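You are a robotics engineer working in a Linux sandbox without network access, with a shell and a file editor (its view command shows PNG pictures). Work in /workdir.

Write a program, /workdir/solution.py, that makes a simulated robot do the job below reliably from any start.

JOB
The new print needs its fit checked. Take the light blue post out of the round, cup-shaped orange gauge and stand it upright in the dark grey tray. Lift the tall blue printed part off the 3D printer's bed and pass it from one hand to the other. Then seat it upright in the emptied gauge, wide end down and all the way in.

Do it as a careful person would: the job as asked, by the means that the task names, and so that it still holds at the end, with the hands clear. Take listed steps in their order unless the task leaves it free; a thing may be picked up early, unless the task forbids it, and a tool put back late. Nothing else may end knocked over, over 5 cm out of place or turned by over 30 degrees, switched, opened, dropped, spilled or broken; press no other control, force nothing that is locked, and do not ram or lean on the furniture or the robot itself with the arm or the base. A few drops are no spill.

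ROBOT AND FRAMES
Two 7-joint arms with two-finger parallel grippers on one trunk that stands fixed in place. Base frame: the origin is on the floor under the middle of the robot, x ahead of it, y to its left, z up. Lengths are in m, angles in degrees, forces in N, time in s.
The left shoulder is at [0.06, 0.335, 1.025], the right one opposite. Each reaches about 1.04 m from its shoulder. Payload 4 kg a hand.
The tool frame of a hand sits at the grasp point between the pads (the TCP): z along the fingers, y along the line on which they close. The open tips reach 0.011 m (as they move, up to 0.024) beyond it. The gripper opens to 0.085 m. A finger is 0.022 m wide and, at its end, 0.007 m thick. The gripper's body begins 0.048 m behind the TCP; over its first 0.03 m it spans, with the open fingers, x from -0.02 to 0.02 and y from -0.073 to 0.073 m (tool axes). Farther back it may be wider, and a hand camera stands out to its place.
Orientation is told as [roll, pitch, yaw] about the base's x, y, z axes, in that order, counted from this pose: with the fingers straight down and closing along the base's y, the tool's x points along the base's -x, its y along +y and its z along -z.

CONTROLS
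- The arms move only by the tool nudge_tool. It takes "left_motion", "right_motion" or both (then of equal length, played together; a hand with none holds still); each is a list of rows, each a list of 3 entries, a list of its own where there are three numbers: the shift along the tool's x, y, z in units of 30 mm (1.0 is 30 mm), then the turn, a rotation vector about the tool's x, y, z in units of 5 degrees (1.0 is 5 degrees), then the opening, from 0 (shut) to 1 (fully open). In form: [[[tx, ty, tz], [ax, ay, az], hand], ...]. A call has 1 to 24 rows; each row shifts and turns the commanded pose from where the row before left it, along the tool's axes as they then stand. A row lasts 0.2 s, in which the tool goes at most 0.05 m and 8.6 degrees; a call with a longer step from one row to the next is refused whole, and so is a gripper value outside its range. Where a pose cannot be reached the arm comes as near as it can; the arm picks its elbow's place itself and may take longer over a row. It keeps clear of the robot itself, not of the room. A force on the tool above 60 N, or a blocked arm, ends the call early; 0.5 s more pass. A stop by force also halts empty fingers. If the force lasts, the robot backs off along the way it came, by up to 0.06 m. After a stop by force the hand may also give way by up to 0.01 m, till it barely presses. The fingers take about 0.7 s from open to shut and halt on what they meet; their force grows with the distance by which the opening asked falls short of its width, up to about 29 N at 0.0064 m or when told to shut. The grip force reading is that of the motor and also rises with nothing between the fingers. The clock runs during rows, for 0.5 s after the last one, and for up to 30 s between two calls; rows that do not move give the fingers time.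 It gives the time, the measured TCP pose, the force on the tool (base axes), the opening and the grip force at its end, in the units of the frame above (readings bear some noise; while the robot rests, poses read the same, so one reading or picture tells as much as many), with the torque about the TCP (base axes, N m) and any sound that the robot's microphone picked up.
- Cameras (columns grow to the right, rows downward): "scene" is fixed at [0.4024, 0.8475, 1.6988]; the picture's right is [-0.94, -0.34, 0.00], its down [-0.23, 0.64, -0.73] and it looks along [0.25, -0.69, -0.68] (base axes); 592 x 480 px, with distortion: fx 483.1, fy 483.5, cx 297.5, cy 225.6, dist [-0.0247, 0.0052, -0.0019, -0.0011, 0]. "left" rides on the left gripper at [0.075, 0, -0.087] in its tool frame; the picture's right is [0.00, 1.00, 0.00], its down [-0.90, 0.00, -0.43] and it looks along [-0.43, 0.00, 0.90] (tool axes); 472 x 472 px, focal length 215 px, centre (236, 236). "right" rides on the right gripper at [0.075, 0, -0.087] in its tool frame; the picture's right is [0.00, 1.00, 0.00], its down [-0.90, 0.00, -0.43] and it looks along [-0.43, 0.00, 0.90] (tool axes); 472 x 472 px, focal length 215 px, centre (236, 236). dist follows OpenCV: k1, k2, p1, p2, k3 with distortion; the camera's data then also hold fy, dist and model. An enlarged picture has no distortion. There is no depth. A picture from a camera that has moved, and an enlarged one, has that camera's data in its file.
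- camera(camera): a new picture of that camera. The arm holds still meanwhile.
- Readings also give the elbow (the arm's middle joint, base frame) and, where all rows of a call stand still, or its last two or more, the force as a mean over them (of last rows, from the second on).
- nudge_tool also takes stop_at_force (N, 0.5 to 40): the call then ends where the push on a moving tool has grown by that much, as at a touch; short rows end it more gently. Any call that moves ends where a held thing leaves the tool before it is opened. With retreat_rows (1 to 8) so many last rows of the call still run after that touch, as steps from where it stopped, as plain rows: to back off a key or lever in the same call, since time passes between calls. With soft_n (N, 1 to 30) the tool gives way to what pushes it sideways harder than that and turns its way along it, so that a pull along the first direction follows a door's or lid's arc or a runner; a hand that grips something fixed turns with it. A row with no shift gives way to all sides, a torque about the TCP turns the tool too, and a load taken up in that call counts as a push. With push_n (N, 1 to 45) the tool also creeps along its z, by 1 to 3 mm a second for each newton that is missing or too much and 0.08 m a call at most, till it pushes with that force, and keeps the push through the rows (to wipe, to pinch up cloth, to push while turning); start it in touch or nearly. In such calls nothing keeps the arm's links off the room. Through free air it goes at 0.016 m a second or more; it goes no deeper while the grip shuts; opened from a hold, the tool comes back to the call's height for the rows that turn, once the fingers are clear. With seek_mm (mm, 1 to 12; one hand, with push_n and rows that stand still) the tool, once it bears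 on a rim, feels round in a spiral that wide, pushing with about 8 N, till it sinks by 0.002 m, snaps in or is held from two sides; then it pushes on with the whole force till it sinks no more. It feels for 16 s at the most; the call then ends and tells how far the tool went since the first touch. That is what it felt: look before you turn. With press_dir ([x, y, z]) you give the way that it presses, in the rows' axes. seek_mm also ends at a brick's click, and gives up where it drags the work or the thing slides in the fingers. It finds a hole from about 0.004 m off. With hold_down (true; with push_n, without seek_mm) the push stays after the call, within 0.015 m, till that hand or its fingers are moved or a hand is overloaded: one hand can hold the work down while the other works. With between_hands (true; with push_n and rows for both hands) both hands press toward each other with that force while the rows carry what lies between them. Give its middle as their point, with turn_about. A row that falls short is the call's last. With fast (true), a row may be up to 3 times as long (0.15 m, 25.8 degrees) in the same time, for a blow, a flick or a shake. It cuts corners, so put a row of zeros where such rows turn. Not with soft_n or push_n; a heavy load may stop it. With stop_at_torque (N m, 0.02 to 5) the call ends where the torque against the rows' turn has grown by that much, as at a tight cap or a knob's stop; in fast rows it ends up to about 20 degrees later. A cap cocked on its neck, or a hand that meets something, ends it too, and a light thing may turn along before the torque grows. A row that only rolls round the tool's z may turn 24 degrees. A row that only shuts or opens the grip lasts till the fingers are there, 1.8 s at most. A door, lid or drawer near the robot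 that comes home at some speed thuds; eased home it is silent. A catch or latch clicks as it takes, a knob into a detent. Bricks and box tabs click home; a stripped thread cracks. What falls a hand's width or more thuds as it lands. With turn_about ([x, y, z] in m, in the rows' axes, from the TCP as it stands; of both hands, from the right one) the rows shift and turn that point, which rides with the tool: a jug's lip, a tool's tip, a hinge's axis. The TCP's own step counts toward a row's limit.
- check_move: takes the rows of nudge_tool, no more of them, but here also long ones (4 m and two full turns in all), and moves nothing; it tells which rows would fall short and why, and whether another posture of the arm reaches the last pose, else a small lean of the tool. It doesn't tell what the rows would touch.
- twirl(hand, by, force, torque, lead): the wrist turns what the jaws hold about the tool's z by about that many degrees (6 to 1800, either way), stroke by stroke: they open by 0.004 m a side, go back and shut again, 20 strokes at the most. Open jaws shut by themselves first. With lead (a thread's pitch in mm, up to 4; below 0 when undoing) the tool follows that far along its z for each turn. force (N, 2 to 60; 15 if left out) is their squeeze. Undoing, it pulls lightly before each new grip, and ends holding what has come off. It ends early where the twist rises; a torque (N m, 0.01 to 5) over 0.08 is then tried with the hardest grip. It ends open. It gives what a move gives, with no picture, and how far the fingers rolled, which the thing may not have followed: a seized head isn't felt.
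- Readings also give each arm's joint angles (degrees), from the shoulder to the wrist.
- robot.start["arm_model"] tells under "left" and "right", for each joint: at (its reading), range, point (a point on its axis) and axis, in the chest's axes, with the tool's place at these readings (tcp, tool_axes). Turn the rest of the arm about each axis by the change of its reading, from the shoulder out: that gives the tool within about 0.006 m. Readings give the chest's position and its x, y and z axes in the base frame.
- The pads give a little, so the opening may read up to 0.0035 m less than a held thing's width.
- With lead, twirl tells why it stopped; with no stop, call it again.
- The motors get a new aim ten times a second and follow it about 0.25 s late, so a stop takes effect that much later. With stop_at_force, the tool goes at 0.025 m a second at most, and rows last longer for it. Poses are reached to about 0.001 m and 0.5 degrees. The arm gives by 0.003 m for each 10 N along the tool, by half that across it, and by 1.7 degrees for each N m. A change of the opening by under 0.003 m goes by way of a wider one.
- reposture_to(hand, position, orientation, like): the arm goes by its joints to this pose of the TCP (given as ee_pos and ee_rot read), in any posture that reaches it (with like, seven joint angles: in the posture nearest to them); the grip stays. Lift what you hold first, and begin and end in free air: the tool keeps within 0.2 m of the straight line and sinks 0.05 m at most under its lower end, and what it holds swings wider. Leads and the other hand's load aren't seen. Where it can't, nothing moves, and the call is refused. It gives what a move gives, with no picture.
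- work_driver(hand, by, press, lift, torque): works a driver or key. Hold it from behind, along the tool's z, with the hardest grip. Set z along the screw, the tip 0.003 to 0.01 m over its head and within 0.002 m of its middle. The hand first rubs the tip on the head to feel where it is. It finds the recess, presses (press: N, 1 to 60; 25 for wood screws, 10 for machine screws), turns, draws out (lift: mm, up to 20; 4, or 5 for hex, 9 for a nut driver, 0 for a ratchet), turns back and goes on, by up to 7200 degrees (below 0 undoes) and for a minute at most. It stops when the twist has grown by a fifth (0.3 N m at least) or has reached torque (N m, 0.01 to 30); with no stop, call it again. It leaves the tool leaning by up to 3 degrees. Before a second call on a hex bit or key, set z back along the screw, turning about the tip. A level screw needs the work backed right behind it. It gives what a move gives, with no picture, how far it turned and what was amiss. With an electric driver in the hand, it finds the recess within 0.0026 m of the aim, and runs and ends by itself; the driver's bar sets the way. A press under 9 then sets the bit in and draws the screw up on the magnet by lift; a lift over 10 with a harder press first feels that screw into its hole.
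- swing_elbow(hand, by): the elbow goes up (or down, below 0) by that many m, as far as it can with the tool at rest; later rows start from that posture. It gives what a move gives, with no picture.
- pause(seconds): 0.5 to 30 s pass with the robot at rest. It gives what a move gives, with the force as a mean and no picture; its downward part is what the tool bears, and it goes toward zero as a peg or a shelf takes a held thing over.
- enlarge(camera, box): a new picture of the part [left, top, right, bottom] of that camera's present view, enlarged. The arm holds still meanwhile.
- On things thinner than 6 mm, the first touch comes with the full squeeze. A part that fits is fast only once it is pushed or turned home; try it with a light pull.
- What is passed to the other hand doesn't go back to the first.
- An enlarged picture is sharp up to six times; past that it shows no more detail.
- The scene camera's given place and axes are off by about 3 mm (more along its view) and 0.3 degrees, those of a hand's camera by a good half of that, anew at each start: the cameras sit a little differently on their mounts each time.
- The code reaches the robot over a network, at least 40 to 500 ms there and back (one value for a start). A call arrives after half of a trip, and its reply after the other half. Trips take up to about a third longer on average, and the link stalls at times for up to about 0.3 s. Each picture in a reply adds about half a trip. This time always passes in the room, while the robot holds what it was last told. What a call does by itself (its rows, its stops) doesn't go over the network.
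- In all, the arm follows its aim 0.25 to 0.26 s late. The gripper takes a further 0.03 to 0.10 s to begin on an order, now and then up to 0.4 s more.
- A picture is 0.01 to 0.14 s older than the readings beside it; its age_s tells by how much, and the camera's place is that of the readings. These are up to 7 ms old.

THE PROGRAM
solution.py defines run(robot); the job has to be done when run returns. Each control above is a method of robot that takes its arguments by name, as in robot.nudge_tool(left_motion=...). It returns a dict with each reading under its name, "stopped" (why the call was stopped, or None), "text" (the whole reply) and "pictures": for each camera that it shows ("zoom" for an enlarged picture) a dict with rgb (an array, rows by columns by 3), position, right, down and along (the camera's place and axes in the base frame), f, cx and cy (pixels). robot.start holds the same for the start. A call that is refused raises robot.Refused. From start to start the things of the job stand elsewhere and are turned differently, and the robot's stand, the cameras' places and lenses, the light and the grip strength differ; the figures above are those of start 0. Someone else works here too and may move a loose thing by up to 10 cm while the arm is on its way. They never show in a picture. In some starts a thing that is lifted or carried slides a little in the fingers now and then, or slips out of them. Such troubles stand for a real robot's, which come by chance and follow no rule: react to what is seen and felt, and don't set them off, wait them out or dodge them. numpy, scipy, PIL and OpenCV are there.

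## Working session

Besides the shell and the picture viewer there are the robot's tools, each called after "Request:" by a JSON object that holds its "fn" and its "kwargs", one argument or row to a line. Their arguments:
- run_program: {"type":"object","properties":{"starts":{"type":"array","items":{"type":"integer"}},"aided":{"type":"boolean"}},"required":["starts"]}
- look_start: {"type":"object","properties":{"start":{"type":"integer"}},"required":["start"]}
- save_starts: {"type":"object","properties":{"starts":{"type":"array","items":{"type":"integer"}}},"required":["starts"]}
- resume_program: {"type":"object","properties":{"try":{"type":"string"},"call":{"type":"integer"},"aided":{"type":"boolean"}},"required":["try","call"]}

Start 0 reads:
t: 0.0
left_ee_pos: [0.3834, 0.2538, 1.1886]
left_ee_rot: [0.0, 0.0, 0.0]
left_contact_force: [-0.1, -0.7, -0.6]
left_torque: [-0.02, -0.01, 0.01]
left_opening: 0.0852
left_grasp_force: 0.0
left_joint angles: [1.3, 3.5, -12.8, 76.9, 0.8, 99.7, 166.1]
left_elbow: [0.0846, 0.336, 1.4465]
right_ee_pos: [0.3698, -0.0672, 1.2189]
right_ee_rot: [0.0, 0.0, 0.0]
right_contact_force: [-0.1, 0.1, -0.4]
right_torque: [0.0, 0.02, -0.04]
right_opening: 0.0851
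right_grasp_force: 0.0
right_joint angles: [38.8, 14.8, -2.1, 57.3, 0.6, 107.9, 139.4]
right_elbow: [0.1457, -0.2671, 1.4365]
chest position: [-0.0001, -0.0001, 1.0248]
chest axes: [[1.0, -0.0002, 0.0], [0.0002, 1.0, 0.0], [0.0, 0.0, 1.0]]
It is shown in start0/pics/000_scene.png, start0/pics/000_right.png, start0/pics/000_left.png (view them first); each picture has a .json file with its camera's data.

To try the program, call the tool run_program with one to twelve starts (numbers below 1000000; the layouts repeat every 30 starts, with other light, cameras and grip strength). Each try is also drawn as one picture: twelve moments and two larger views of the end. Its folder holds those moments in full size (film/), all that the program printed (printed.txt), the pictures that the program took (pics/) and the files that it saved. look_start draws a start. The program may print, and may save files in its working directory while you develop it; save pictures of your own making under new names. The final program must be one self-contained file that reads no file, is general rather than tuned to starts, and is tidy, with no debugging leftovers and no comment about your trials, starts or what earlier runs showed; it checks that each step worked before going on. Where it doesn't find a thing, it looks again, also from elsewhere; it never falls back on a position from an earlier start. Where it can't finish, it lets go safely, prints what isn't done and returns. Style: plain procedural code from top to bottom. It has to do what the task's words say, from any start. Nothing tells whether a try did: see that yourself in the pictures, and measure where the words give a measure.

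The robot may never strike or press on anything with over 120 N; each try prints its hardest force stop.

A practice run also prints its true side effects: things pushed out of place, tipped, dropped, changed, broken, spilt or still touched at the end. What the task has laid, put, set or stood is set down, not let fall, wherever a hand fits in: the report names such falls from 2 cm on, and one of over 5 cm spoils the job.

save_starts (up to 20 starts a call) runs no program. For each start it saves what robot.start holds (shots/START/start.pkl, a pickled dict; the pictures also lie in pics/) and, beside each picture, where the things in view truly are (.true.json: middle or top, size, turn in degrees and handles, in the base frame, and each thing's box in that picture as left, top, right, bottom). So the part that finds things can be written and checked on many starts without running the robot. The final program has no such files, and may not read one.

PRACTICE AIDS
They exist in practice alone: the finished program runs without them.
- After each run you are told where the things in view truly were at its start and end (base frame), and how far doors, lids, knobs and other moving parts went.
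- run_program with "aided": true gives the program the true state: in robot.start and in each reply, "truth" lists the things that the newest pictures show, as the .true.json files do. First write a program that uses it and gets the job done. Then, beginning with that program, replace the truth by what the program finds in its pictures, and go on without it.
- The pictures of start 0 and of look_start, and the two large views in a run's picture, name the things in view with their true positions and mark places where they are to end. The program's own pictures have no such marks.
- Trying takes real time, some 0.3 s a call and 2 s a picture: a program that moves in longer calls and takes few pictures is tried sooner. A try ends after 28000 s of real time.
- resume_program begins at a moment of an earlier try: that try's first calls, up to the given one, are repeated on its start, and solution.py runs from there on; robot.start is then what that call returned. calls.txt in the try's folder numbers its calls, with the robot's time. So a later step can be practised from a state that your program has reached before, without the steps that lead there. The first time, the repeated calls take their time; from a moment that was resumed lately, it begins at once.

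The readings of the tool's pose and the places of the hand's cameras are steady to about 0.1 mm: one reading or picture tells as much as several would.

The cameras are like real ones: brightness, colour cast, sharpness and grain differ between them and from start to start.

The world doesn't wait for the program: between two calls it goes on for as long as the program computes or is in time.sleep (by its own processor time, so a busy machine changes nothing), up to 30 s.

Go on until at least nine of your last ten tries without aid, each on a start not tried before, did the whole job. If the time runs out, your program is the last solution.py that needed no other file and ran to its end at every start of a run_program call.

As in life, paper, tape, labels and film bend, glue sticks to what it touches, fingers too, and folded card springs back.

```bash
cd /workdir; ls -laR . | head -50; cat start0/pics/*.json; nproc; python3 -V
```

```text
.:
total 16
drwxr-xr-x  4 agent agent 4096 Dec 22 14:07 .
drwxr-xr-x 22 root  root  4096 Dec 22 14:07 ..
drwxr-xr-x  2 agent agent 4096 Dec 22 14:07 pics
drwxr-xr-x  3 agent agent 4096 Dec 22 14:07 start0

./pics:
total 8
drwxr-xr-x 2 agent agent 4096 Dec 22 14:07 .
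drwxr-xr-x 4 agent agent 4096 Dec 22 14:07 ..

./start0:
total 12
drwxr-xr-x 3 agent agent 4096 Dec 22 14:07 .
drwxr-xr-x 4 agent agent 4096 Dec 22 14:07 ..
drwxr-xr-x 2 agent agent 4096 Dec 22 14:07 pics

./start0/pics:
total 976
drwxr-xr-x 2 agent agent   4096 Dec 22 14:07 .
drwxr-xr-x 3 agent agent   4096 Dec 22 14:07 ..
-rw-r--r-- 1 agent agent    197 Jan  1  1970 000_left.json
-rw-r--r-- 1 agent agent 297953 Jan  1  1970 000_left.png
-rw-r--r-- 1 agent agent    198 Jan  1  1970 000_right.json
-rw-r--r-- 1 agent agent 296888 Jan  1  1970 000_right.png
-rw-r--r-- 1 agent agent    278 Jan  1  1970 000_scene.json
-rw-r--r-- 1 agent agent 378410 Jan  1  1970 000_scene.png
{"position": [0.3088, 0.2535, 1.2763], "right": [-0.0005, 1.0, -0.0006], "down": [0.9029, 0.0007, 0.4297], "along": [0.4297, -0.0003, -0.9029], "f": 215.4, "cx": 236.0, "cy": 236.0, "age_s": 0.091}{"position": [0.2957, -0.0668, 1.3054], "right": [-0.0011, 1.0, -0.0009], "down": [0.9025, 0.0013, 0.4306], "along": [0.4306, -0.0004, -0.9025], "f": 215.4, "cx": 236.0, "cy": 236.0, "age_s": 0.078}{"position": [0.4024, 0.8475, 1.6988], "right": [-0.9395, -0.3425, 0.0], "down": [-0.234, 0.6418, -0.7303], "along": [0.2501, -0.6861, -0.6832], "f": 483.1, "cx": 297.5, "cy": 225.6, "fy": 483.5, "dist": [-0.0247, 0.0052, -0.0019, -0.0011, 0], "model": "radial", "age_s": 0.093}2
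Python 3.13.15
```

View /workdir/start0/pics/000_scene.png

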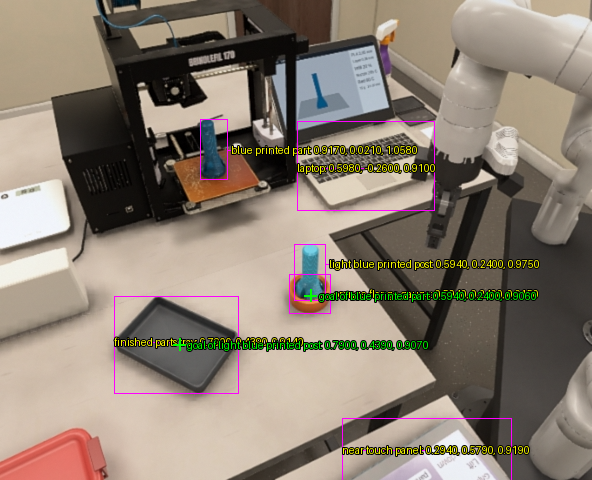

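View /workdir/start0/pics/000_right.png

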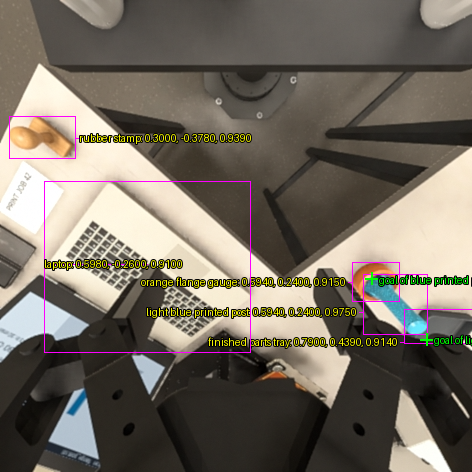

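View /workdir/start0/pics/000_left.png

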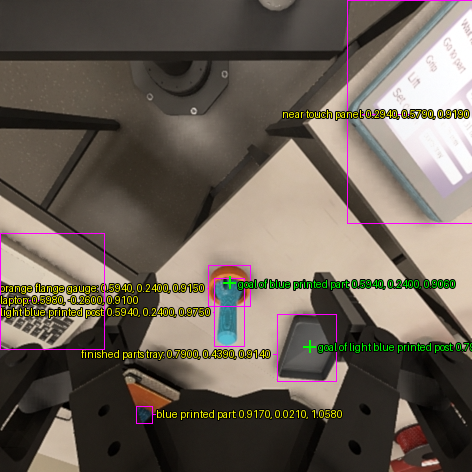

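Request:
{"fn": "save_starts", "kwargs": {
  "starts": [0,1,2,3,4,5,6,7,8,9,10,11,12,13,14,15,16,17,18,19]
}}

```text
shots/0: start.pkl, pics/000_scene.true.json, pics/000_right.true.json, pics/000_left.true.json
shots/1: start.pkl, pics/000_scene.true.json, pics/000_right.true.json, pics/000_left.true.json
shots/2: start.pkl, pics/000_scene.true.json, pics/000_right.true.json, pics/000_left.true.json
shots/3: start.pkl, pics/000_scene.true.json, pics/000_right.true.json, pics/000_left.true.json
shots/4: start.pkl, pics/000_scene.true.json, pics/000_right.true.json, pics/000_left.true.json
shots/5: start.pkl, pics/000_scene.true.json, pics/000_right.true.json, pics/000_left.true.json
shots/6: start.pkl, pics/000_scene.true.json, pics/000_right.true.json, pics/000_left.true.json
shots/7: start.pkl, pics/000_scene.true.json, pics/000_right.true.json, pics/000_left.true.json
shots/8: start.pkl, pics/000_scene.true.json, pics/000_right.true.json, pics/000_left.true.json
shots/9: start.pkl, pics/000_scene.true.json, pics/000_right.true.json, pics/000_left.true.json
shots/10: start.pkl, pics/000_scene.true.json, pics/000_right.true.json, pics/000_left.true.json
shots/11: start.pkl, pics/000_scene.true.json, pics/000_right.true.json, pics/000_left.true.json
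shots/12: start.pkl, pics/000_scene.true.json, pics/000_right.true.json, pics/000_left.true.json
shots/13: start.pkl, pics/000_scene.true.json, pics/000_right.true.json, pics/000_left.true.json
shots/14: start.pkl, pics/000_scene.true.json, pics/000_right.true.json, pics/000_left.true.json
shots/15: start.pkl, pics/000_scene.true.json, pics/000_right.true.json, pics/000_left.true.json
shots/16: start.pkl, pics/000_scene.true.json, pics/000_right.true.json, pics/000_left.true.json
shots/17: start.pkl, pics/000_scene.true.json, pics/000_right.true.json, pics/000_left.true.json
shots/18: start.pkl, pics/000_scene.true.json, pics/000_right.true.json, pics/000_left.true.json
shots/19: start.pkl, pics/000_scene.true.json, pics/000_right.true.json, pics/000_left.true.json
```

```bash
cd /workdir; ls shots shots/0 shots/0/pics; cat shots/0/pics/*.true.json
```

```text
shots:
0
1
10
11
12
13
14
15
16
17
18
19
2
3
4
5
6
7
8
9

shots/0:
pics
start.pkl

shots/0/pics:
000_left.json
000_left.png
000_left.true.json
000_right.json
000_right.png
000_right.true.json
000_scene.json
000_scene.png
000_scene.true.json
{"time_s": 0.0, "things": [{"name": "light blue printed post", "centre": [0.594, 0.24, 0.975], "size": [0.063, 0.063, 0.138], "yaw": 45.0, "tilt": 0, "foot_top_z": [0.906, 1.044], "box": [214, 278, 244, 346]}, {"name": "finished parts tray", "centre": [0.79, 0.439, 0.914], "size": [0.2, 0.13, 0.028], "yaw": -8.0, "tilt": 0, "foot_top_z": [0.9, 0.928], "box": [277, 314, 336, 381]}, {"name": "blue printed part", "centre": [0.917, 0.021, 1.058], "size": [0.063, 0.063, 0.138], "yaw": 45.0, "tilt": 0, "foot_top_z": [0.989, 1.127], "box": [136, 406, 152, 423]}, {"name": "orange flange gauge", "centre": [0.594, 0.24, 0.915], "size": [0.084, 0.084, 0.03], "yaw": 45.0, "tilt": 0, "foot_top_z":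 [0.9, 0.93], "box": [208, 265, 250, 306]}, {"name": "laptop", "centre": [0.598, -0.26, 0.91], "size": [0.372, 0.273, 0.02], "yaw": 45.0, "tilt": 0, "foot_top_z": [0.9, 0.92], "box": [0, 233, 104, 349]}, {"name": "rubber stamp", "centre": [0.3, -0.378, 0.939], "size": [0.062, 0.032, 0.078], "yaw": 45.0, "tilt": 0, "foot_top_z": [0.9, 0.978], "handles": [[0.3, -0.378, 0.961]]}, {"name": "near touch panel", "centre": [0.294, 0.579, 0.919], "size": [0.27, 0.2, 0.039], "yaw": 49.0, "tilt": 0, "foot_top_z": [0.9, 0.939], "box": [347, 0, 472, 223]}]}{"time_s": 0.0, "things": [{"name": "light blue printed post", "centre": [0.594, 0.24, 0.975], "size": [0.063, 0.063, 0.138], "yaw": 45.0, "tilt": 0, "foot_top_z": [0.906, 1.044], "box": [363, 274, 427, 334]}, {"name": "finished parts tray", "centre": [0.79, 0.439, 0.914], "size": [0.2, 0.13, 0.028], "yaw": -8.0, "tilt": 0, "foot_top_z": [0.9, 0.928], "box": [404, 309, 472, 343]}, {"name": "blue printed part", "centre": [0.917, 0.021, 1.058], "size": [0.063, 0.063, 0.138], "yaw": 45.0, "tilt": 0, "foot_top_z": [0.989, 1.127]}, {"name": "orange flange gauge", "centre": [0.594, 0.24, 0.915], "size": [0.084, 0.084, 0.03], "yaw": 45.0, "tilt": 0, "foot_top_z": [0.9, 0.93], "box": [352, 262, 399, 301]}, {"name": "laptop", "centre": [0.598, -0.26, 0.91], "size": [0.372, 0.273, 0.02], "yaw": 45.0, "tilt": 0, "foot_top_z": [0.9, 0.92], "box": [44, 181, 250, 352]}, {"name": "rubber stamp", "centre": [0.3, -0.378, 0.939], "size": [0.062, 0.032, 0.078], "yaw": 45.0, "tilt": 0, "foot_top_z": [0.9, 0.978], "handles": [[0.3, -0.378, 0.961]], "box": [9, 116, 75, 158]}, {"name": "near touch panel", "centre": [0.294, 0.579, 0.919], "size": [0.27, 0.2, 0.039], "yaw": 49.0, "tilt": 0, "foot_top_z": [0.9, 0.939]}]}{"time_s": 0.0, "things": [{"name": "light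 blue printed post", "centre": [0.594, 0.24, 0.975], "size": [0.063, 0.063, 0.138], "yaw": 45.0, "tilt": 0, "foot_top_z": [0.906, 1.044], "box": [294, 244, 325, 300]}, {"name": "finished parts tray", "centre": [0.79, 0.439, 0.914], "size": [0.2, 0.13, 0.028], "yaw": -8.0, "tilt": 0, "foot_top_z": [0.9, 0.928], "box": [114, 296, 238, 393]}, {"name": "blue printed part", "centre": [0.917, 0.021, 1.058], "size": [0.063, 0.063, 0.138], "yaw": 45.0, "tilt": 0, "foot_top_z": [0.989, 1.127], "box": [200, 119, 227, 179]}, {"name": "orange flange gauge", "centre": [0.594, 0.24, 0.915], "size": [0.084, 0.084, 0.03], "yaw": 45.0, "tilt": 0, "foot_top_z": [0.9, 0.93], "box": [289, 274, 330, 313]}, {"name": "laptop", "centre": [0.598, -0.26, 0.91], "size": [0.372, 0.273, 0.02], "yaw": 45.0, "tilt": 0, "foot_top_z": [0.9, 0.92], "box": [297, 121, 434, 210]}, {"name": "rubber stamp", "centre": [0.3, -0.378, 0.939], "size": [0.062, 0.032, 0.078], "yaw": 45.0, "tilt": 0, "foot_top_z": [0.9, 0.978], "handles": [[0.3, -0.378, 0.961]]}, {"name": "near touch panel", "centre": [0.294, 0.579, 0.919], "size": [0.27, 0.2, 0.039], "yaw": 49.0, "tilt": 0, "foot_top_z": [0.9, 0.939], "box": [342, 418, 511, 485]}]}
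```

Request:
{"fn": "save_starts", "kwargs": {
  "starts": [20,21,22,23,24,25,26,27,28,29,30,31,32,33,34,35,36,37,38,39]
}}

```text
shots/20: start.pkl, pics/000_scene.true.json, pics/000_right.true.json, pics/000_left.true.json
shots/21: start.pkl, pics/000_scene.true.json, pics/000_right.true.json, pics/000_left.true.json
shots/22: start.pkl, pics/000_scene.true.json, pics/000_right.true.json, pics/000_left.true.json
shots/23: start.pkl, pics/000_scene.true.json, pics/000_right.true.json, pics/000_left.true.json
shots/24: start.pkl, pics/000_scene.true.json, pics/000_right.true.json, pics/000_left.true.json
shots/25: start.pkl, pics/000_scene.true.json, pics/000_right.true.json, pics/000_left.true.json
shots/26: start.pkl, pics/000_scene.true.json, pics/000_right.true.json, pics/000_left.true.json
shots/27: start.pkl, pics/000_scene.true.json, pics/000_right.true.json, pics/000_left.true.json
shots/28: start.pkl, pics/000_scene.true.json, pics/000_right.true.json, pics/000_left.true.json
shots/29: start.pkl, pics/000_scene.true.json, pics/000_right.true.json, pics/000_left.true.json
shots/30: start.pkl, pics/000_scene.true.json, pics/000_right.true.json, pics/000_left.true.json
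shots/31: start.pkl, pics/000_scene.true.json, pics/000_right.true.json, pics/000_left.true.json
shots/32: start.pkl, pics/000_scene.true.json, pics/000_right.true.json, pics/000_left.true.json
shots/33: start.pkl, pics/000_scene.true.json, pics/000_right.true.json, pics/000_left.true.json
shots/34: start.pkl, pics/000_scene.true.json, pics/000_right.true.json, pics/000_left.true.json
shots/35: start.pkl, pics/000_scene.true.json, pics/000_right.true.json, pics/000_left.true.json
shots/36: start.pkl, pics/000_scene.true.json, pics/000_right.true.json, pics/000_left.true.json
shots/37: start.pkl, pics/000_scene.true.json, pics/000_right.true.json, pics/000_left.true.json
shots/38: start.pkl, pics/000_scene.true.json, pics/000_right.true.json, pics/000_left.true.json
shots/39: start.pkl, pics/000_scene.true.json, pics/000_right.true.json, pics/000_left.true.json
```

```bash
cd /workdir; cat > tab.py <<'E'
import json,pickle,glob,numpy as np
for s in range(40):
    d=pickle.load(open(f'shots/{s}/start.pkl','rb'))
    t=json.load(open(f'shots/{s}/pics/000_scene.true.json'))['things']
    T={x['name']:x for x in t}
    out=f'{s:2d} '
    for n in ['light blue printed post','finished parts tray','blue printed part','orange flange gauge']:
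        x=T.get(n)
        out+= f"{n.split()[-1]} {x['centre']} {x['size']} {x['yaw']:.0f} | " if x else f'{n} none | '
    print(out)
    print('     cam',np.round(d['pictures']['scene']['position'],2),np.round(d['pictures']['scene']['along'],2),'L',d['left_ee_pos'],'R',d['right_ee_pos'],d['chest position'],[k for k in T if k not in ['light blue printed post','finished parts tray','blue printed part','orange flange gauge']])
d=pickle.load(open(f'shots/0/start.pkl','rb'))
for k,v in d.items():
    if k!='pictures': print(k,v)
print({k:(v if k!='rgb' else v.shape) for k,v in d['pictures']['scene'].items()})
E
python3 tab.py
```

```text
 0 post [0.594, 0.24, 0.975] [0.063, 0.063, 0.138] 45 | tray [0.79, 0.439, 0.914] [0.2, 0.13, 0.028] -8 | part [0.917, 0.021, 1.058] [0.063, 0.063, 0.138] 45 | gauge [0.594, 0.24, 0.915] [0.084, 0.084, 0.03] 45 | 
     cam [0.4  0.85 1.7 ] [ 0.25 -0.69 -0.68] L [0.3834, 0.2538, 1.1886] R [0.3698, -0.0672, 1.2189] [-0.0001, -0.0001, 1.0248] ['laptop', 'rubber stamp', 'near touch panel']
 1 post [0.638, 0.285, 0.975] [0.063, 0.063, 0.138] 45 | tray [0.565, 0.422, 0.914] [0.2, 0.13, 0.028] 42 | part [0.917, 0.021, 1.058] [0.063, 0.063, 0.138] 45 | gauge [0.639, 0.285, 0.915] [0.084, 0.084, 0.03] 45 | 
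     cam [1.12 0.93 1.94] [-0.38 -0.6  -0.7 ] L [0.3615, 0.2842, 1.1883] R [0.3755, -0.0205, 1.2335] [0.0002, 0.0001, 1.0248] ['near touch panel']
 2 post [0.535, 0.252, 0.975] [0.063, 0.063, 0.138] 45 | tray [0.678, 0.443, 0.914] [0.2, 0.13, 0.028] 96 | part [0.882, 0.056, 1.058] [0.063, 0.063, 0.138] 45 | gauge [0.535, 0.252, 0.915] [0.084, 0.084, 0.03] 45 | 
     cam [0.04 0.77 2.05] [ 0.49 -0.46 -0.74] L [0.3572, 0.2895, 1.2201] R [0.4578, -0.0401, 1.1885] [0.0, 0.0, 1.0247] ['laptop', 'rubber stamp']
 3 post [0.569, 0.216, 0.975] [0.063, 0.063, 0.138] 45 | tray [0.645, 0.478, 0.914] [0.2, 0.13, 0.028] -27 | part [0.917, 0.021, 1.058] [0.063, 0.063, 0.138] 45 | gauge [0.569, 0.216, 0.915] [0.084, 0.084, 0.03] 45 | 
     cam [-0.1   1.05  1.75] [ 0.54 -0.66 -0.52] L [0.3408, 0.3088, 1.1886] R [0.3689, -0.0743, 1.1885] [-0.0001, 0.0001, 1.0248] ['near touch panel', 'laptop', 'rubber stamp']
 4 post [0.666, 0.242, 0.975] [0.063, 0.063, 0.138] 45 | tray [0.831, 0.358, 0.914] [0.2, 0.13, 0.028] -116 | part [0.988, 0.021, 1.058] [0.063, 0.063, 0.138] 45 | gauge [0.666, 0.242, 0.915] [0.084, 0.084, 0.03] 45 | 
     cam [0.44 0.86 1.61] [ 0.29 -0.76 -0.58] L [0.3121, 0.2102, 1.2288] R [0.3615, -0.1048, 1.2278] [0.0, -0.0, 1.0246] ['rubber stamp']
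 5 post [0.603, 0.25, 0.975] [0.063, 0.063, 0.138] 45 | tray [0.913, 0.504, 0.914] [0.2, 0.13, 0.028] 56 | part [0.917, 0.021, 1.058] [0.063, 0.063, 0.138] 45 | gauge [0.603, 0.249, 0.915] [0.084, 0.084, 0.03] 45 | 
     cam [1.12 0.7  1.83] [-0.35 -0.43 -0.83] L [0.3469, 0.3022, 1.1885] R [0.4575, -0.047, 1.1889] [0.0001, 0.0, 1.0249] ['laptop', 'near touch panel']
 6 post [0.72, 0.269, 0.975] [0.063, 0.063, 0.138] 45 | tray [0.803, 0.445, 0.914] [0.2, 0.13, 0.028] -92 | part [0.917, 0.021, 1.058] [0.063, 0.063, 0.138] 45 | gauge [0.721, 0.269, 0.915] [0.084, 0.084, 0.03] 45 | 
     cam [0.89 0.79 1.81] [-0.19 -0.55 -0.81] L [0.3897, 0.244, 1.1884] R [0.3659, -0.0883, 1.1885] [0.0, -0.0001, 1.0247] ['rubber stamp', 'laptop', 'near touch panel']
 7 post [0.605, 0.322, 0.975] [0.063, 0.063, 0.138] 45 | tray [0.537, 0.539, 0.914] [0.2, 0.13, 0.028] -137 | part [0.917, 0.091, 1.058] [0.063, 0.063, 0.138] 45 | gauge [0.605, 0.322, 0.915] [0.084, 0.084, 0.03] 45 | 
     cam [0.85 1.23 1.86] [-0.19 -0.73 -0.65] L [0.355, 0.4115, 1.1885] R [0.4577, -0.0424, 1.1886] [0.0001, -0.0001, 1.0247] ['laptop', 'near touch panel', 'rubber stamp', 'near touch panel stop button', 'laptop lid']
 8 post [0.631, 0.136, 0.975] [0.063, 0.063, 0.138] 45 | tray [0.745, 0.371, 0.914] [0.2, 0.13, 0.028] 112 | part [0.988, -0.05, 1.058] [0.063, 0.063, 0.138] 45 | gauge [0.631, 0.136, 0.915] [0.084, 0.084, 0.03] 45 | 
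     cam [1.25 0.45 1.75] [-0.57 -0.39 -0.73] L [0.306, 0.2192, 1.2348] R [0.3597, -0.1101, 1.1886] [-0.0004, -0.0, 1.0246] ['rubber stamp', 'near touch panel']
 9 post [0.631, 0.277, 0.975] [0.063, 0.063, 0.138] 45 | tray [0.852, 0.491, 0.914] [0.2, 0.13, 0.028] -85 | part [0.952, 0.056, 1.058] [0.063, 0.063, 0.138] 45 | gauge [0.631, 0.277, 0.915] [0.084, 0.084, 0.03] 45 | 
     cam [0.86 1.01 1.61] [-0.19 -0.74 -0.64] L [0.3071, 0.2171, 1.2092] R [0.3724, -0.0528, 1.1885] [0.0, -0.0001, 1.0248] ['rubber stamp', 'laptop']
10 post [0.64, 0.286, 0.975] [0.063, 0.063, 0.138] 45 | tray [0.738, 0.45, 0.914] [0.2, 0.13, 0.028] 54 | part [0.917, 0.021, 1.058] [0.063, 0.063, 0.138] 45 | gauge [0.64, 0.286, 0.915] [0.084, 0.084, 0.03] 45 | 
     cam [1.11 0.96 2.02] [-0.3  -0.58 -0.76] L [0.3853, 0.251, 1.1885] R [0.3755, -0.0217, 1.2166] [-0.0, -0.0, 1.0249] ['near touch panel', 'laptop']
11 post [0.621, 0.267, 0.975] [0.063, 0.063, 0.138] 45 | tray [0.729, 0.408, 0.914] [0.2, 0.13, 0.028] -179 | part [0.917, 0.021, 1.058] [0.063, 0.063, 0.138] 45 | gauge [0.621, 0.267, 0.915] [0.084, 0.084, 0.03] 45 | 
     cam [1.07 0.85 2.09] [-0.29 -0.49 -0.82] L [0.353, 0.2953, 1.1887] R [0.459, -0.0226, 1.1889] [0.0001, 0.0, 1.0247] ['laptop', 'near touch panel']
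12 post [0.625, 0.272, 0.975] [0.063, 0.063, 0.138] 45 | tray [0.839, 0.424, 0.914] [0.2, 0.13, 0.028] 45 | part [0.952, 0.056, 1.058] [0.063, 0.063, 0.138] 45 | gauge [0.625, 0.271, 0.915] [0.084, 0.084, 0.03] 45 | 
     cam [0.82 0.78 1.76] [-0.16 -0.58 -0.8 ] L [0.3076, 0.2174, 1.2264] R [0.3762, -0.0142, 1.2182] [-0.0, 0.0001, 1.0249] ['rubber stamp']
13 post [0.634, 0.281, 0.975] [0.063, 0.063, 0.138] 45 | tray [0.886, 0.537, 0.914] [0.2, 0.13, 0.028] -51 | part [0.952, 0.056, 1.058] [0.063, 0.063, 0.138] 45 | gauge [0.634, 0.281, 0.915] [0.084, 0.084, 0.03] 45 | 
     cam [1.07 0.7  1.88] [-0.3  -0.44 -0.85] L [0.3786, 0.2616, 1.1886] R [0.373, -0.0495, 1.1885] [0.0, -0.0, 1.0248] ['rubber stamp', 'laptop', 'near touch panel']
14 post [0.613, 0.259, 0.975] [0.063, 0.063, 0.138] 45 | tray [0.885, 0.551, 0.914] [0.2, 0.13, 0.028] 34 | part [0.917, 0.021, 1.058] [0.063, 0.063, 0.138] 45 | gauge [0.613, 0.259, 0.915] [0.084, 0.084, 0.03] 45 | 
     cam [1.09 0.72 1.87] [-0.32 -0.42 -0.85] L [0.3334, 0.3169, 1.1883] R [0.4594, -0.0155, 1.1888] [-0.0001, 0.0, 1.0249] ['near touch panel', 'laptop']
15 post [0.522, 0.24, 0.975] [0.063, 0.063, 0.138] 45 | tray [0.554, 0.447, 0.914] [0.2, 0.13, 0.028] -137 | part [0.882, 0.056, 1.058] [0.063, 0.063, 0.138] 45 | gauge [0.523, 0.24, 0.915] [0.084, 0.084, 0.03] 45 | 
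     cam [0.89 0.79 1.69] [-0.3  -0.63 -0.72] L [0.2978, 0.2298, 1.2329] R [0.4595, -0.008, 1.1889] [0.0, -0.0, 1.0248] ['laptop']
16 post [0.534, 0.252, 0.975] [0.063, 0.063, 0.138] 45 | tray [0.797, 0.49, 0.914] [0.2, 0.13, 0.028] 122 | part [0.882, 0.056, 1.058] [0.063, 0.063, 0.138] 45 | gauge [0.535, 0.252, 0.915] [0.084, 0.084, 0.03] 45 | 
     cam [1.   0.69 1.82] [-0.32 -0.45 -0.83] L [0.3228, 0.3278, 1.2251] R [0.4583, -0.0366, 1.1885] [-0.0002, 0.0001, 1.0246] ['laptop', 'near touch panel', 'rubber stamp']
17 post [0.594, 0.24, 0.975] [0.063, 0.063, 0.138] 45 | tray [0.681, 0.544, 0.914] [0.2, 0.13, 0.028] 175 | part [0.917, 0.021, 1.058] [0.063, 0.063, 0.138] 45 | gauge [0.594, 0.24, 0.915] [0.084, 0.084, 0.03] 45 | 
     cam [1.03 0.97 2.16] [-0.25 -0.52 -0.82] L [0.345, 0.3039, 1.1885] R [0.3718, -0.0555, 1.2244] [-0.0002, -0.0001, 1.0246] ['near touch panel', 'laptop', 'rubber stamp']
18 post [0.564, 0.211, 0.975] [0.063, 0.063, 0.138] 45 | tray [0.707, 0.442, 0.914] [0.2, 0.13, 0.028] 148 | part [0.917, 0.021, 1.058] [0.063, 0.063, 0.138] 45 | gauge [0.564, 0.211, 0.915] [0.084, 0.084, 0.03] 45 | 
     cam [1.41 0.91 1.81] [-0.56 -0.57 -0.6 ] L [0.3455, 0.3033, 1.2168] R [0.4585, -0.0308, 1.1888] [-0.0002, 0.0001, 1.0248] ['laptop', 'near touch panel']
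19 post [0.655, 0.23, 0.975] [0.063, 0.063, 0.138] 45 | tray [0.691, 0.535, 0.914] [0.2, 0.13, 0.028] 67 | part [0.988, 0.021, 1.058] [0.063, 0.063, 0.138] 45 | gauge [0.655, 0.23, 0.915] [0.084, 0.084, 0.03] 45 | 
     cam [0.74 1.01 1.67] [-0.07 -0.73 -0.68] L [0.3543, 0.2929, 1.2244] R [0.3688, -0.0742, 1.1885] [0.0, 0.0, 1.0248] ['rubber stamp', 'near touch panel', 'laptop']
20 post [0.596, 0.172, 0.975] [0.063, 0.063, 0.138] 45 | tray [0.745, 0.289, 0.914] [0.2, 0.13, 0.028] 65 | part [0.952, -0.015, 1.058] [0.063, 0.063, 0.138] 45 | gauge [0.596, 0.172, 0.915] [0.084, 0.084, 0.03] 45 | 
     cam [0.85 0.66 1.75] [-0.18 -0.58 -0.79] L [0.3854, 0.2507, 1.1885] R [0.3562, -0.121, 1.2107] [0.0001, 0.0001, 1.0248] ['near touch panel', 'rubber stamp', 'laptop']
21 post [0.686, 0.262, 0.975] [0.063, 0.063, 0.138] 45 | tray [0.781, 0.497, 0.914] [0.2, 0.13, 0.028] -68 | part [0.988, 0.021, 1.058] [0.063, 0.063, 0.138] 45 | gauge [0.687, 0.262, 0.915] [0.084, 0.084, 0.03] 45 | 
     cam [0.3  0.81 1.73] [ 0.46 -0.59 -0.67] L [0.3738, 0.2681, 1.1884] R [0.3707, -0.0641, 1.1885] [-0.0, -0.0002, 1.0247] ['rubber stamp', 'near touch panel']
22 post [0.615, 0.191, 0.975] [0.063, 0.063, 0.138] 45 | tray [0.859, 0.368, 0.914] [0.2, 0.13, 0.028] -52 | part [0.952, -0.015, 1.058] [0.063, 0.063, 0.138] 45 | gauge [0.615, 0.191, 0.915] [0.084, 0.084, 0.03] 45 | 
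     cam [1.   0.75 1.68] [-0.31 -0.61 -0.73] L [0.3145, 0.2062, 1.2328] R [0.3717, -0.0577, 1.1886] [0.0, -0.0, 1.0249] ['rubber stamp', 'laptop']
23 post [0.58, 0.156, 0.975] [0.063, 0.063, 0.138] 45 | tray [0.739, 0.347, 0.914] [0.2, 0.13, 0.028] -72 | part [0.952, -0.015, 1.058] [0.063, 0.063, 0.138] 45 | gauge [0.581, 0.156, 0.915] [0.084, 0.084, 0.03] 45 | 
     cam [0.95 0.82 1.59] [-0.29 -0.72 -0.64] L [0.3179, 0.2012, 1.2178] R [0.369, -0.0727, 1.1885] [-0.0001, -0.0001, 1.0248] ['rubber stamp', 'laptop']
24 post [0.729, 0.261, 0.975] [0.063, 0.063, 0.138] 45 | tray [0.887, 0.343, 0.914] [0.2, 0.13, 0.028] 62 | part [0.952, -0.015, 1.058] [0.063, 0.063, 0.138] 45 | gauge [0.729, 0.261, 0.915] [0.084, 0.084, 0.03] 45 | 
     cam [0.11 0.52 1.68] [ 0.7  -0.39 -0.6 ] L [0.3142, 0.2069, 1.2286] R [0.3692, -0.0716, 1.1883] [0.0003, -0.0, 1.0247] ['rubber stamp', 'laptop']
25 post [0.564, 0.281, 0.975] [0.063, 0.063, 0.138] 45 | tray [0.842, 0.581, 0.914] [0.2, 0.13, 0.028] 56 | part [0.882, 0.056, 1.058] [0.063, 0.063, 0.138] 45 | gauge [0.564, 0.281, 0.915] [0.084, 0.084, 0.03] 45 | 
     cam [0.57 1.04 1.67] [ 0.04 -0.74 -0.67] L [0.2782, 0.2533, 1.2548] R [0.4583, -0.0346, 1.1885] [0.0, -0.0002, 1.0247] ['laptop', 'rubber stamp']
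26 post [0.614, 0.261, 0.975] [0.063, 0.063, 0.138] 45 | tray [0.698, 0.504, 0.914] [0.2, 0.13, 0.028] -154 | part [0.917, 0.021, 1.058] [0.063, 0.063, 0.138] 45 | gauge [0.615, 0.261, 0.915] [0.084, 0.084, 0.03] 45 | 
     cam [1.14 1.03 2.  ] [-0.35 -0.6  -0.72] L [0.275, 0.2567, 1.2552] R [0.3732, -0.0482, 1.2481] [-0.0001, 0.0001, 1.0248] []
27 post [0.708, 0.281, 0.975] [0.063, 0.063, 0.138] 45 | tray [0.67, 0.493, 0.914] [0.2, 0.13, 0.028] -90 | part [0.917, 0.021, 1.058] [0.063, 0.063, 0.138] 45 | gauge [0.709, 0.281, 0.915] [0.084, 0.084, 0.03] 45 | 
     cam [0.86 0.84 1.8 ] [-0.19 -0.57 -0.8 ] L [0.3077, 0.2163, 1.2151] R [0.4589, -0.0235, 1.1889] [-0.0001, -0.0002, 1.0247] ['laptop']
28 post [0.607, 0.182, 0.975] [0.063, 0.063, 0.138] 45 | tray [0.673, 0.353, 0.914] [0.2, 0.13, 0.028] 124 | part [0.952, -0.015, 1.058] [0.063, 0.063, 0.138] 45 | gauge [0.607, 0.182, 0.915] [0.084, 0.084, 0.03] 45 | 
     cam [1.29 0.94 1.76] [-0.48 -0.66 -0.58] L [0.3294, 0.1816, 1.2317] R [0.3619, -0.1027, 1.1887] [0.0002, 0.0001, 1.0247] ['rubber stamp', 'laptop']
29 post [0.682, 0.328, 0.975] [0.063, 0.063, 0.138] 45 | tray [0.796, 0.575, 0.914] [0.2, 0.13, 0.028] -16 | part [0.952, 0.056, 1.058] [0.063, 0.063, 0.138] 45 | gauge [0.682, 0.328, 0.915] [0.084, 0.084, 0.03] 45 | 
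     cam [1.2  0.93 1.62] [-0.45 -0.63 -0.63] L [0.3739, 0.3946, 1.1886] R [0.3708, -0.0632, 1.1886] [-0.0, -0.0002, 1.0246] ['near touch panel', 'rubber stamp', 'laptop', 'near touch panel stop button']
30 post [0.594, 0.24, 0.975] [0.063, 0.063, 0.138] 45 | tray [0.79, 0.439, 0.914] [0.2, 0.13, 0.028] -8 | part [0.917, 0.021, 1.058] [0.063, 0.063, 0.138] 45 | gauge [0.594, 0.24, 0.915] [0.084, 0.084, 0.03] 45 | 
     cam [1.05 0.72 1.79] [-0.32 -0.52 -0.79] L [0.3878, 0.2468, 1.1885] R [0.3753, -0.0218, 1.2285] [-0.0001, 0.0, 1.0248] ['near touch panel']
31 post [0.638, 0.285, 0.975] [0.063, 0.063, 0.138] 45 | tray [0.565, 0.422, 0.914] [0.2, 0.13, 0.028] 42 | part [0.917, 0.021, 1.058] [0.063, 0.063, 0.138] 45 | gauge [0.639, 0.285, 0.915] [0.084, 0.084, 0.03] 45 | 
     cam [0.18 0.79 1.59] [ 0.48 -0.66 -0.58] L [0.3355, 0.3145, 1.1884] R [0.3678, -0.0788, 1.1887] [-0.0001, -0.0001, 1.0248] ['near touch panel', 'rubber stamp', 'laptop']
32 post [0.535, 0.252, 0.975] [0.063, 0.063, 0.138] 45 | tray [0.678, 0.443, 0.914] [0.2, 0.13, 0.028] 96 | part [0.882, 0.056, 1.058] [0.063, 0.063, 0.138] 45 | gauge [0.535, 0.252, 0.915] [0.084, 0.084, 0.03] 45 | 
     cam [0.99 1.06 1.96] [-0.28 -0.63 -0.73] L [0.2779, 0.2534, 1.2495] R [0.3692, -0.0724, 1.1884] [0.0, -0.0001, 1.0248] ['laptop', 'rubber stamp']
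33 post [0.569, 0.216, 0.975] [0.063, 0.063, 0.138] 45 | tray [0.645, 0.478, 0.914] [0.2, 0.13, 0.028] -27 | part [0.917, 0.021, 1.058] [0.063, 0.063, 0.138] 45 | gauge [0.569, 0.216, 0.915] [0.084, 0.084, 0.03] 45 | 
     cam [0.2  0.82 1.65] [ 0.43 -0.65 -0.63] L [0.3622, 0.2833, 1.1885] R [0.3742, -0.0354, 1.22] [-0.0, -0.0, 1.0247] ['near touch panel', 'laptop']
34 post [0.666, 0.242, 0.975] [0.063, 0.063, 0.138] 45 | tray [0.831, 0.358, 0.914] [0.2, 0.13, 0.028] -116 | part [0.988, 0.021, 1.058] [0.063, 0.063, 0.138] 45 | gauge [0.666, 0.242, 0.915] [0.084, 0.084, 0.03] 45 | 
     cam [0.78 0.88 1.61] [-0.1  -0.76 -0.64] L [0.3904, 0.2429, 1.1884] R [0.3638, -0.0947, 1.1885] [0.0001, -0.0001, 1.0249] ['rubber stamp', 'near touch panel', 'laptop']
35 post [0.603, 0.25, 0.975] [0.063, 0.063, 0.138] 45 | tray [0.913, 0.504, 0.914] [0.2, 0.13, 0.028] 56 | part [0.917, 0.021, 1.058] [0.063, 0.063, 0.138] 45 | gauge [0.603, 0.249, 0.915] [0.084, 0.084, 0.03] 45 | 
     cam [0.78 0.82 1.87] [-0.13 -0.53 -0.84] L [0.338, 0.3118, 1.1883] R [0.3691, -0.0729, 1.1885] [0.0002, -0.0, 1.0249] ['near touch panel', 'laptop', 'rubber stamp']
36 post [0.72, 0.269, 0.975] [0.063, 0.063, 0.138] 45 | tray [0.803, 0.445, 0.914] [0.2, 0.13, 0.028] -92 | part [0.917, 0.021, 1.058] [0.063, 0.063, 0.138] 45 | gauge [0.721, 0.269, 0.915] [0.084, 0.084, 0.03] 45 | 
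     cam [1.07 0.82 1.69] [-0.36 -0.6  -0.71] L [0.3112, 0.2111, 1.2386] R [0.3693, -0.0718, 1.1885] [-0.0, -0.0001, 1.025] ['laptop', 'rubber stamp']
37 post [0.605, 0.322, 0.975] [0.063, 0.063, 0.138] 45 | tray [0.537, 0.539, 0.914] [0.2, 0.13, 0.028] -137 | part [0.917, 0.091, 1.058] [0.063, 0.063, 0.138] 45 | gauge [0.605, 0.322, 0.915] [0.084, 0.084, 0.03] 45 | 
     cam [0.98 0.81 1.73] [-0.37 -0.59 -0.72] L [0.3088, 0.3402, 1.2349] R [0.3763, -0.0029, 1.2298] [0.0001, 0.0, 1.0248] ['laptop', 'rubber stamp', 'near touch panel']
38 post [0.631, 0.136, 0.975] [0.063, 0.063, 0.138] 45 | tray [0.745, 0.371, 0.914] [0.2, 0.13, 0.028] 112 | part [0.988, -0.05, 1.058] [0.063, 0.063, 0.138] 45 | gauge [0.631, 0.136, 0.915] [0.084, 0.084, 0.03] 45 | 
     cam [0.95 1.   1.99] [-0.2  -0.63 -0.75] L [0.3099, 0.2132, 1.2238] R [0.3573, -0.1178, 1.1884] [-0.0002, -0.0001, 1.0246] ['rubber stamp', 'near touch panel']
39 post [0.631, 0.277, 0.975] [0.063, 0.063, 0.138] 45 | tray [0.852, 0.491, 0.914] [0.2, 0.13, 0.028] -85 | part [0.952, 0.056, 1.058] [0.063, 0.063, 0.138] 45 | gauge [0.631, 0.277, 0.915] [0.084, 0.084, 0.03] 45 | 
     cam [1.09 0.68 1.87] [-0.32 -0.45 -0.84] L [0.3819, 0.2565, 1.1885] R [0.3743, -0.0341, 1.215] [0.0, -0.0002, 1.0249] ['rubber stamp', 'laptop']
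stopped None
text t: 0.0
left_ee_pos: [0.3834, 0.2538, 1.1886]
left_ee_rot: [0.0, 0.0, 0.0]
left_contact_force: [-0.1, -0.7, -0.6]
left_torque: [-0.02, -0.01, 0.01]
left_opening: 0.0852
left_grasp_force: 0.0
left_joint angles: [1.3, 3.5, -12.8, 76.9, 0.8, 99.7, 166.1]
left_elbow: [0.0846, 0.336, 1.4465]
right_ee_pos: [0.3698, -0.0672, 1.2189]
right_ee_rot: [0.0, 0.0, 0.0]
right_contact_force: [-0.1, 0.1, -0.4]
right_torque: [0.0, 0.02, -0.04]
right_opening: 0.0851
right_grasp_force: 0.0
right_joint angles: [38.8, 14.8, -2.1, 57.3, 0.6, 107.9, 139.4]
right_elbow: [0.1457, -0.2671, 1.4365]
chest position: [-0.0001, -0.0001, 1.0248]
chest axes: [[1.0, -0.0002, 0.0], [0.0002, 1.0, 0.0], [0.0, 0.0, 1.0]]
t 0.0
left_ee_pos [0.3834, 0.2538, 1.1886]
left_ee_rot [0.0, 0.0, 0.0]
left_contact_force [-0.1, -0.7, -0.6]
left_torque [-0.02, -0.01, 0.01]
left_opening 0.0852
left_grasp_force 0.0
left_joint angles [1.3, 3.5, -12.8, 76.9, 0.8, 99.7, 166.1]
left_elbow [0.0846, 0.336, 1.4465]
right_ee_pos [0.3698, -0.0672, 1.2189]
right_ee_rot [0.0, 0.0, 0.0]
right_contact_force [-0.1, 0.1, -0.4]
right_torque [0.0, 0.02, -0.04]
right_opening 0.0851
right_grasp_force 0.0
right_joint angles [38.8, 14.8, -2.1, 57.3, 0.6, 107.9, 139.4]
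right_elbow [0.1457, -0.2671, 1.4365]
chest position [-0.0001, -0.0001, 1.0248]
chest axes [[1.0, -0.0002, 0.0], [0.0002, 1.0, 0.0], [0.0, 0.0, 1.0]]
arm_model {'left': {'at': [1.31, 3.49, -12.79, 76.88, 0.79, 99.72, 166.07], 'range': [[-175.0, 175.0], [-126.0, 126.0], [-175.0, 175.0], [2.0, 145.0], [-175.0, 175.0], [-117.0, 117.0], [-175.0, 175.0]], 'point': [[0.06, 0.33, -0.1284], [0.0601, 0.3354, 0.0], [0.0731, 0.3415, 0.21], [0.0844, 0.335, 0.4201], [0.2822, 0.2793, 0.4553], [0.3835, 0.254, 0.4732], [0.3834, 0.2538, 0.3057]], 'axis': [[0.0, 0.0, -1.0], [0.0229, 0.9997, 0.0], [0.0609, -0.0014, 0.9981], [0.2431, 0.9699, -0.0135], [0.9566, -0.2375, 0.1687], [0.2409, 0.9705, 0.0], [-0.0001, 0.0, -1.0]], 'slides': [False, False, False, False, False, False, False], 'tcp': [0.3834, 0.2538, 0.1637], 'tool_axes': [[-1.0, 0.0001, 0.0001], [0.0001, 1.0, 0.0], [-0.0001, 0.0, -1.0]]}, 'right': {'at': [38.78, 14.81, -2.1, 57.29, 0.63, 107.9, 139.41], 'range': [[-175.0, 175.0], [-126.0, 126.0], [-175.0, 175.0], [2.0, 145.0], [-175.0, 175.0], [-117.0, 117.0], [-175.0, 175.0]], 'point': [[0.06, -0.33, -0.1284], [0.0634, -0.3342, 0.0], [0.1093, -0.3055, 0.2034], [0.1471, -0.2669, 0.4068], [0.2934, -0.1329, 0.471], [0.3698, -0.0672, 0.5036], [0.3698, -0.0671, 0.3361]], 'axis': [[0.0, 0.0, 1.0], [-0.6264, 0.7795, 0.0], [-0.1993, -0.1602, -0.9668], [-0.6536, 0.7568, 0.0094], [-0.7221, -0.6198, -0.3075], [-0.6511, 0.759, -0.001], [-0.0008, 0.0007, 1.0]], 'slides': [False, False, False, False, False, False, False], 'tcp': [0.3699, -0.0672, 0.1941], 'tool_axes': [[-1.0, -0.0005, -0.0008], [-0.0005, 1.0, -0.0007], [0.0008, -0.0007, -1.0]]}}
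{'position': array([0.4024, 0.8475, 1.6988]), 'right': array([-0.9395, -0.3425,  0.    ]), 'down': array([-0.234 ,  0.6418, -0.7303]), 'along': array([ 0.2501, -0.6861, -0.6832]), 'f': 483.1, 'cx': 297.5, 'cy': 225.6, 'fy': 483.5, 'dist': array([-0.0247,  0.0052, -0.0019, -0.0011,  0.    ]), 'model': 'radial', 'age_s': 0.093, 'rgb': (480, 592, 3)}
```

```bash
cd /workdir; cat > mont.py <<'E'
import sys
from PIL import Image
def mont(files,out,cols,scale=1):
    ims=[Image.open(f).convert('RGB') for f in files]
    w=max(i.width for i in ims);h=max(i.height for i in ims)
    rows=(len(ims)+cols-1)//cols
    M=Image.new('RGB',(w*cols,h*rows))
    for k,i in enumerate(ims): M.paste(i,((k%cols)*w,(k//cols)*h))
    if scale!=1: M=M.resize((int(M.width*scale),int(M.height*scale)),Image.LANCZOS)
    M.save(out)
if __name__=='__main__':
    mont(sys.argv[4:],sys.argv[1],int(sys.argv[2]),float(sys.argv[3]))
E
mkdir -p v; python3 mont.py v/a.png 3 1 shots/{1,2,3,4,5,7,8,18,24}/pics/000_scene.png
```

```text
(no output)
```

View /workdir/v/a.png

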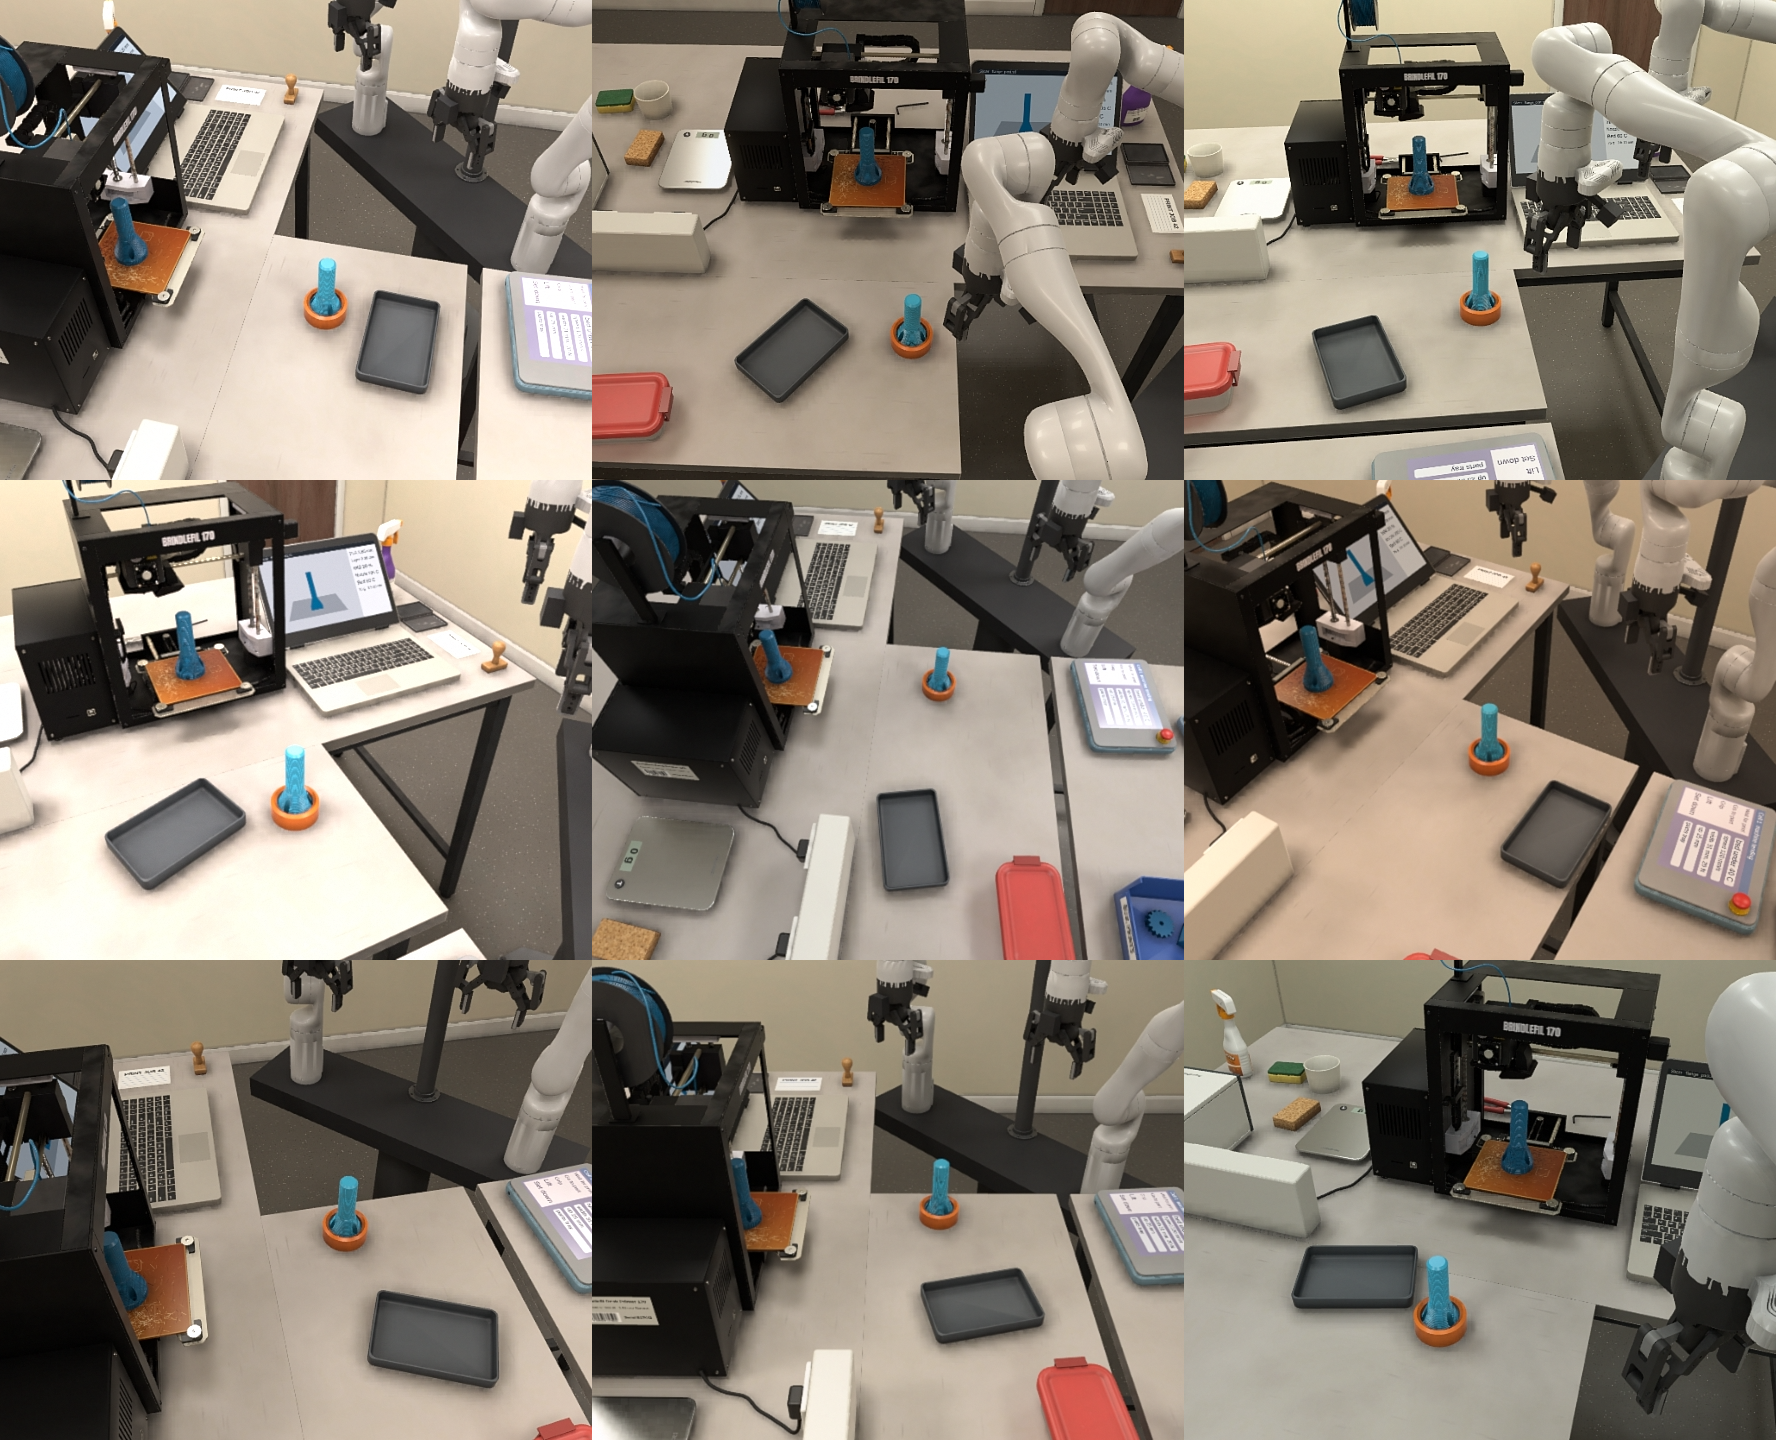

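```bash
cd /workdir; cat > solution.py <<'E'
import numpy as np
def proj(c,p):
    d=np.array(p)-c['position']
    return c['cx']+c['f']*d@c['right']/(d@c['along']), c['cy']+c['f']*d@c['down']/(d@c['along'])
def run(robot):
    T={x['name']:x for x in robot.start['truth']} if isinstance(robot.start['truth'],list) else robot.start['truth']
    print(robot.start['truth'])
    c=robot.start['pictures']['scene']
    for n,h in [('blue printed part',50),('light blue printed post',50),('blue printed part',130),('finished parts tray',70)]:
        u,v=proj(c,T[n]['centre'])
        r=robot.enlarge(camera='scene',box=[int(max(0,u-h)),int(max(0,v-h)),int(u+h),int(v+h)])
        print(r['text'])
        print({k:(v if k!='rgb' else v.shape) for k,v in r['pictures']['zoom'].items()})
    r=robot.enlarge(camera='left',box=[180,255,280,355])
    print({k:(v if k!='rgb' else v.shape) for k,v in r['pictures']['zoom'].items()})
    r=robot.nudge_tool(left_motion=[[[0,0,0],[0,0,0],1]])
    print(r['text']); print(r.keys(), r['pictures'].keys())
    r=robot.check_move(left_motion=[[[0,0,-30],[0,0,0],1]])
    print(r)
E
```

```text
(no output)
```

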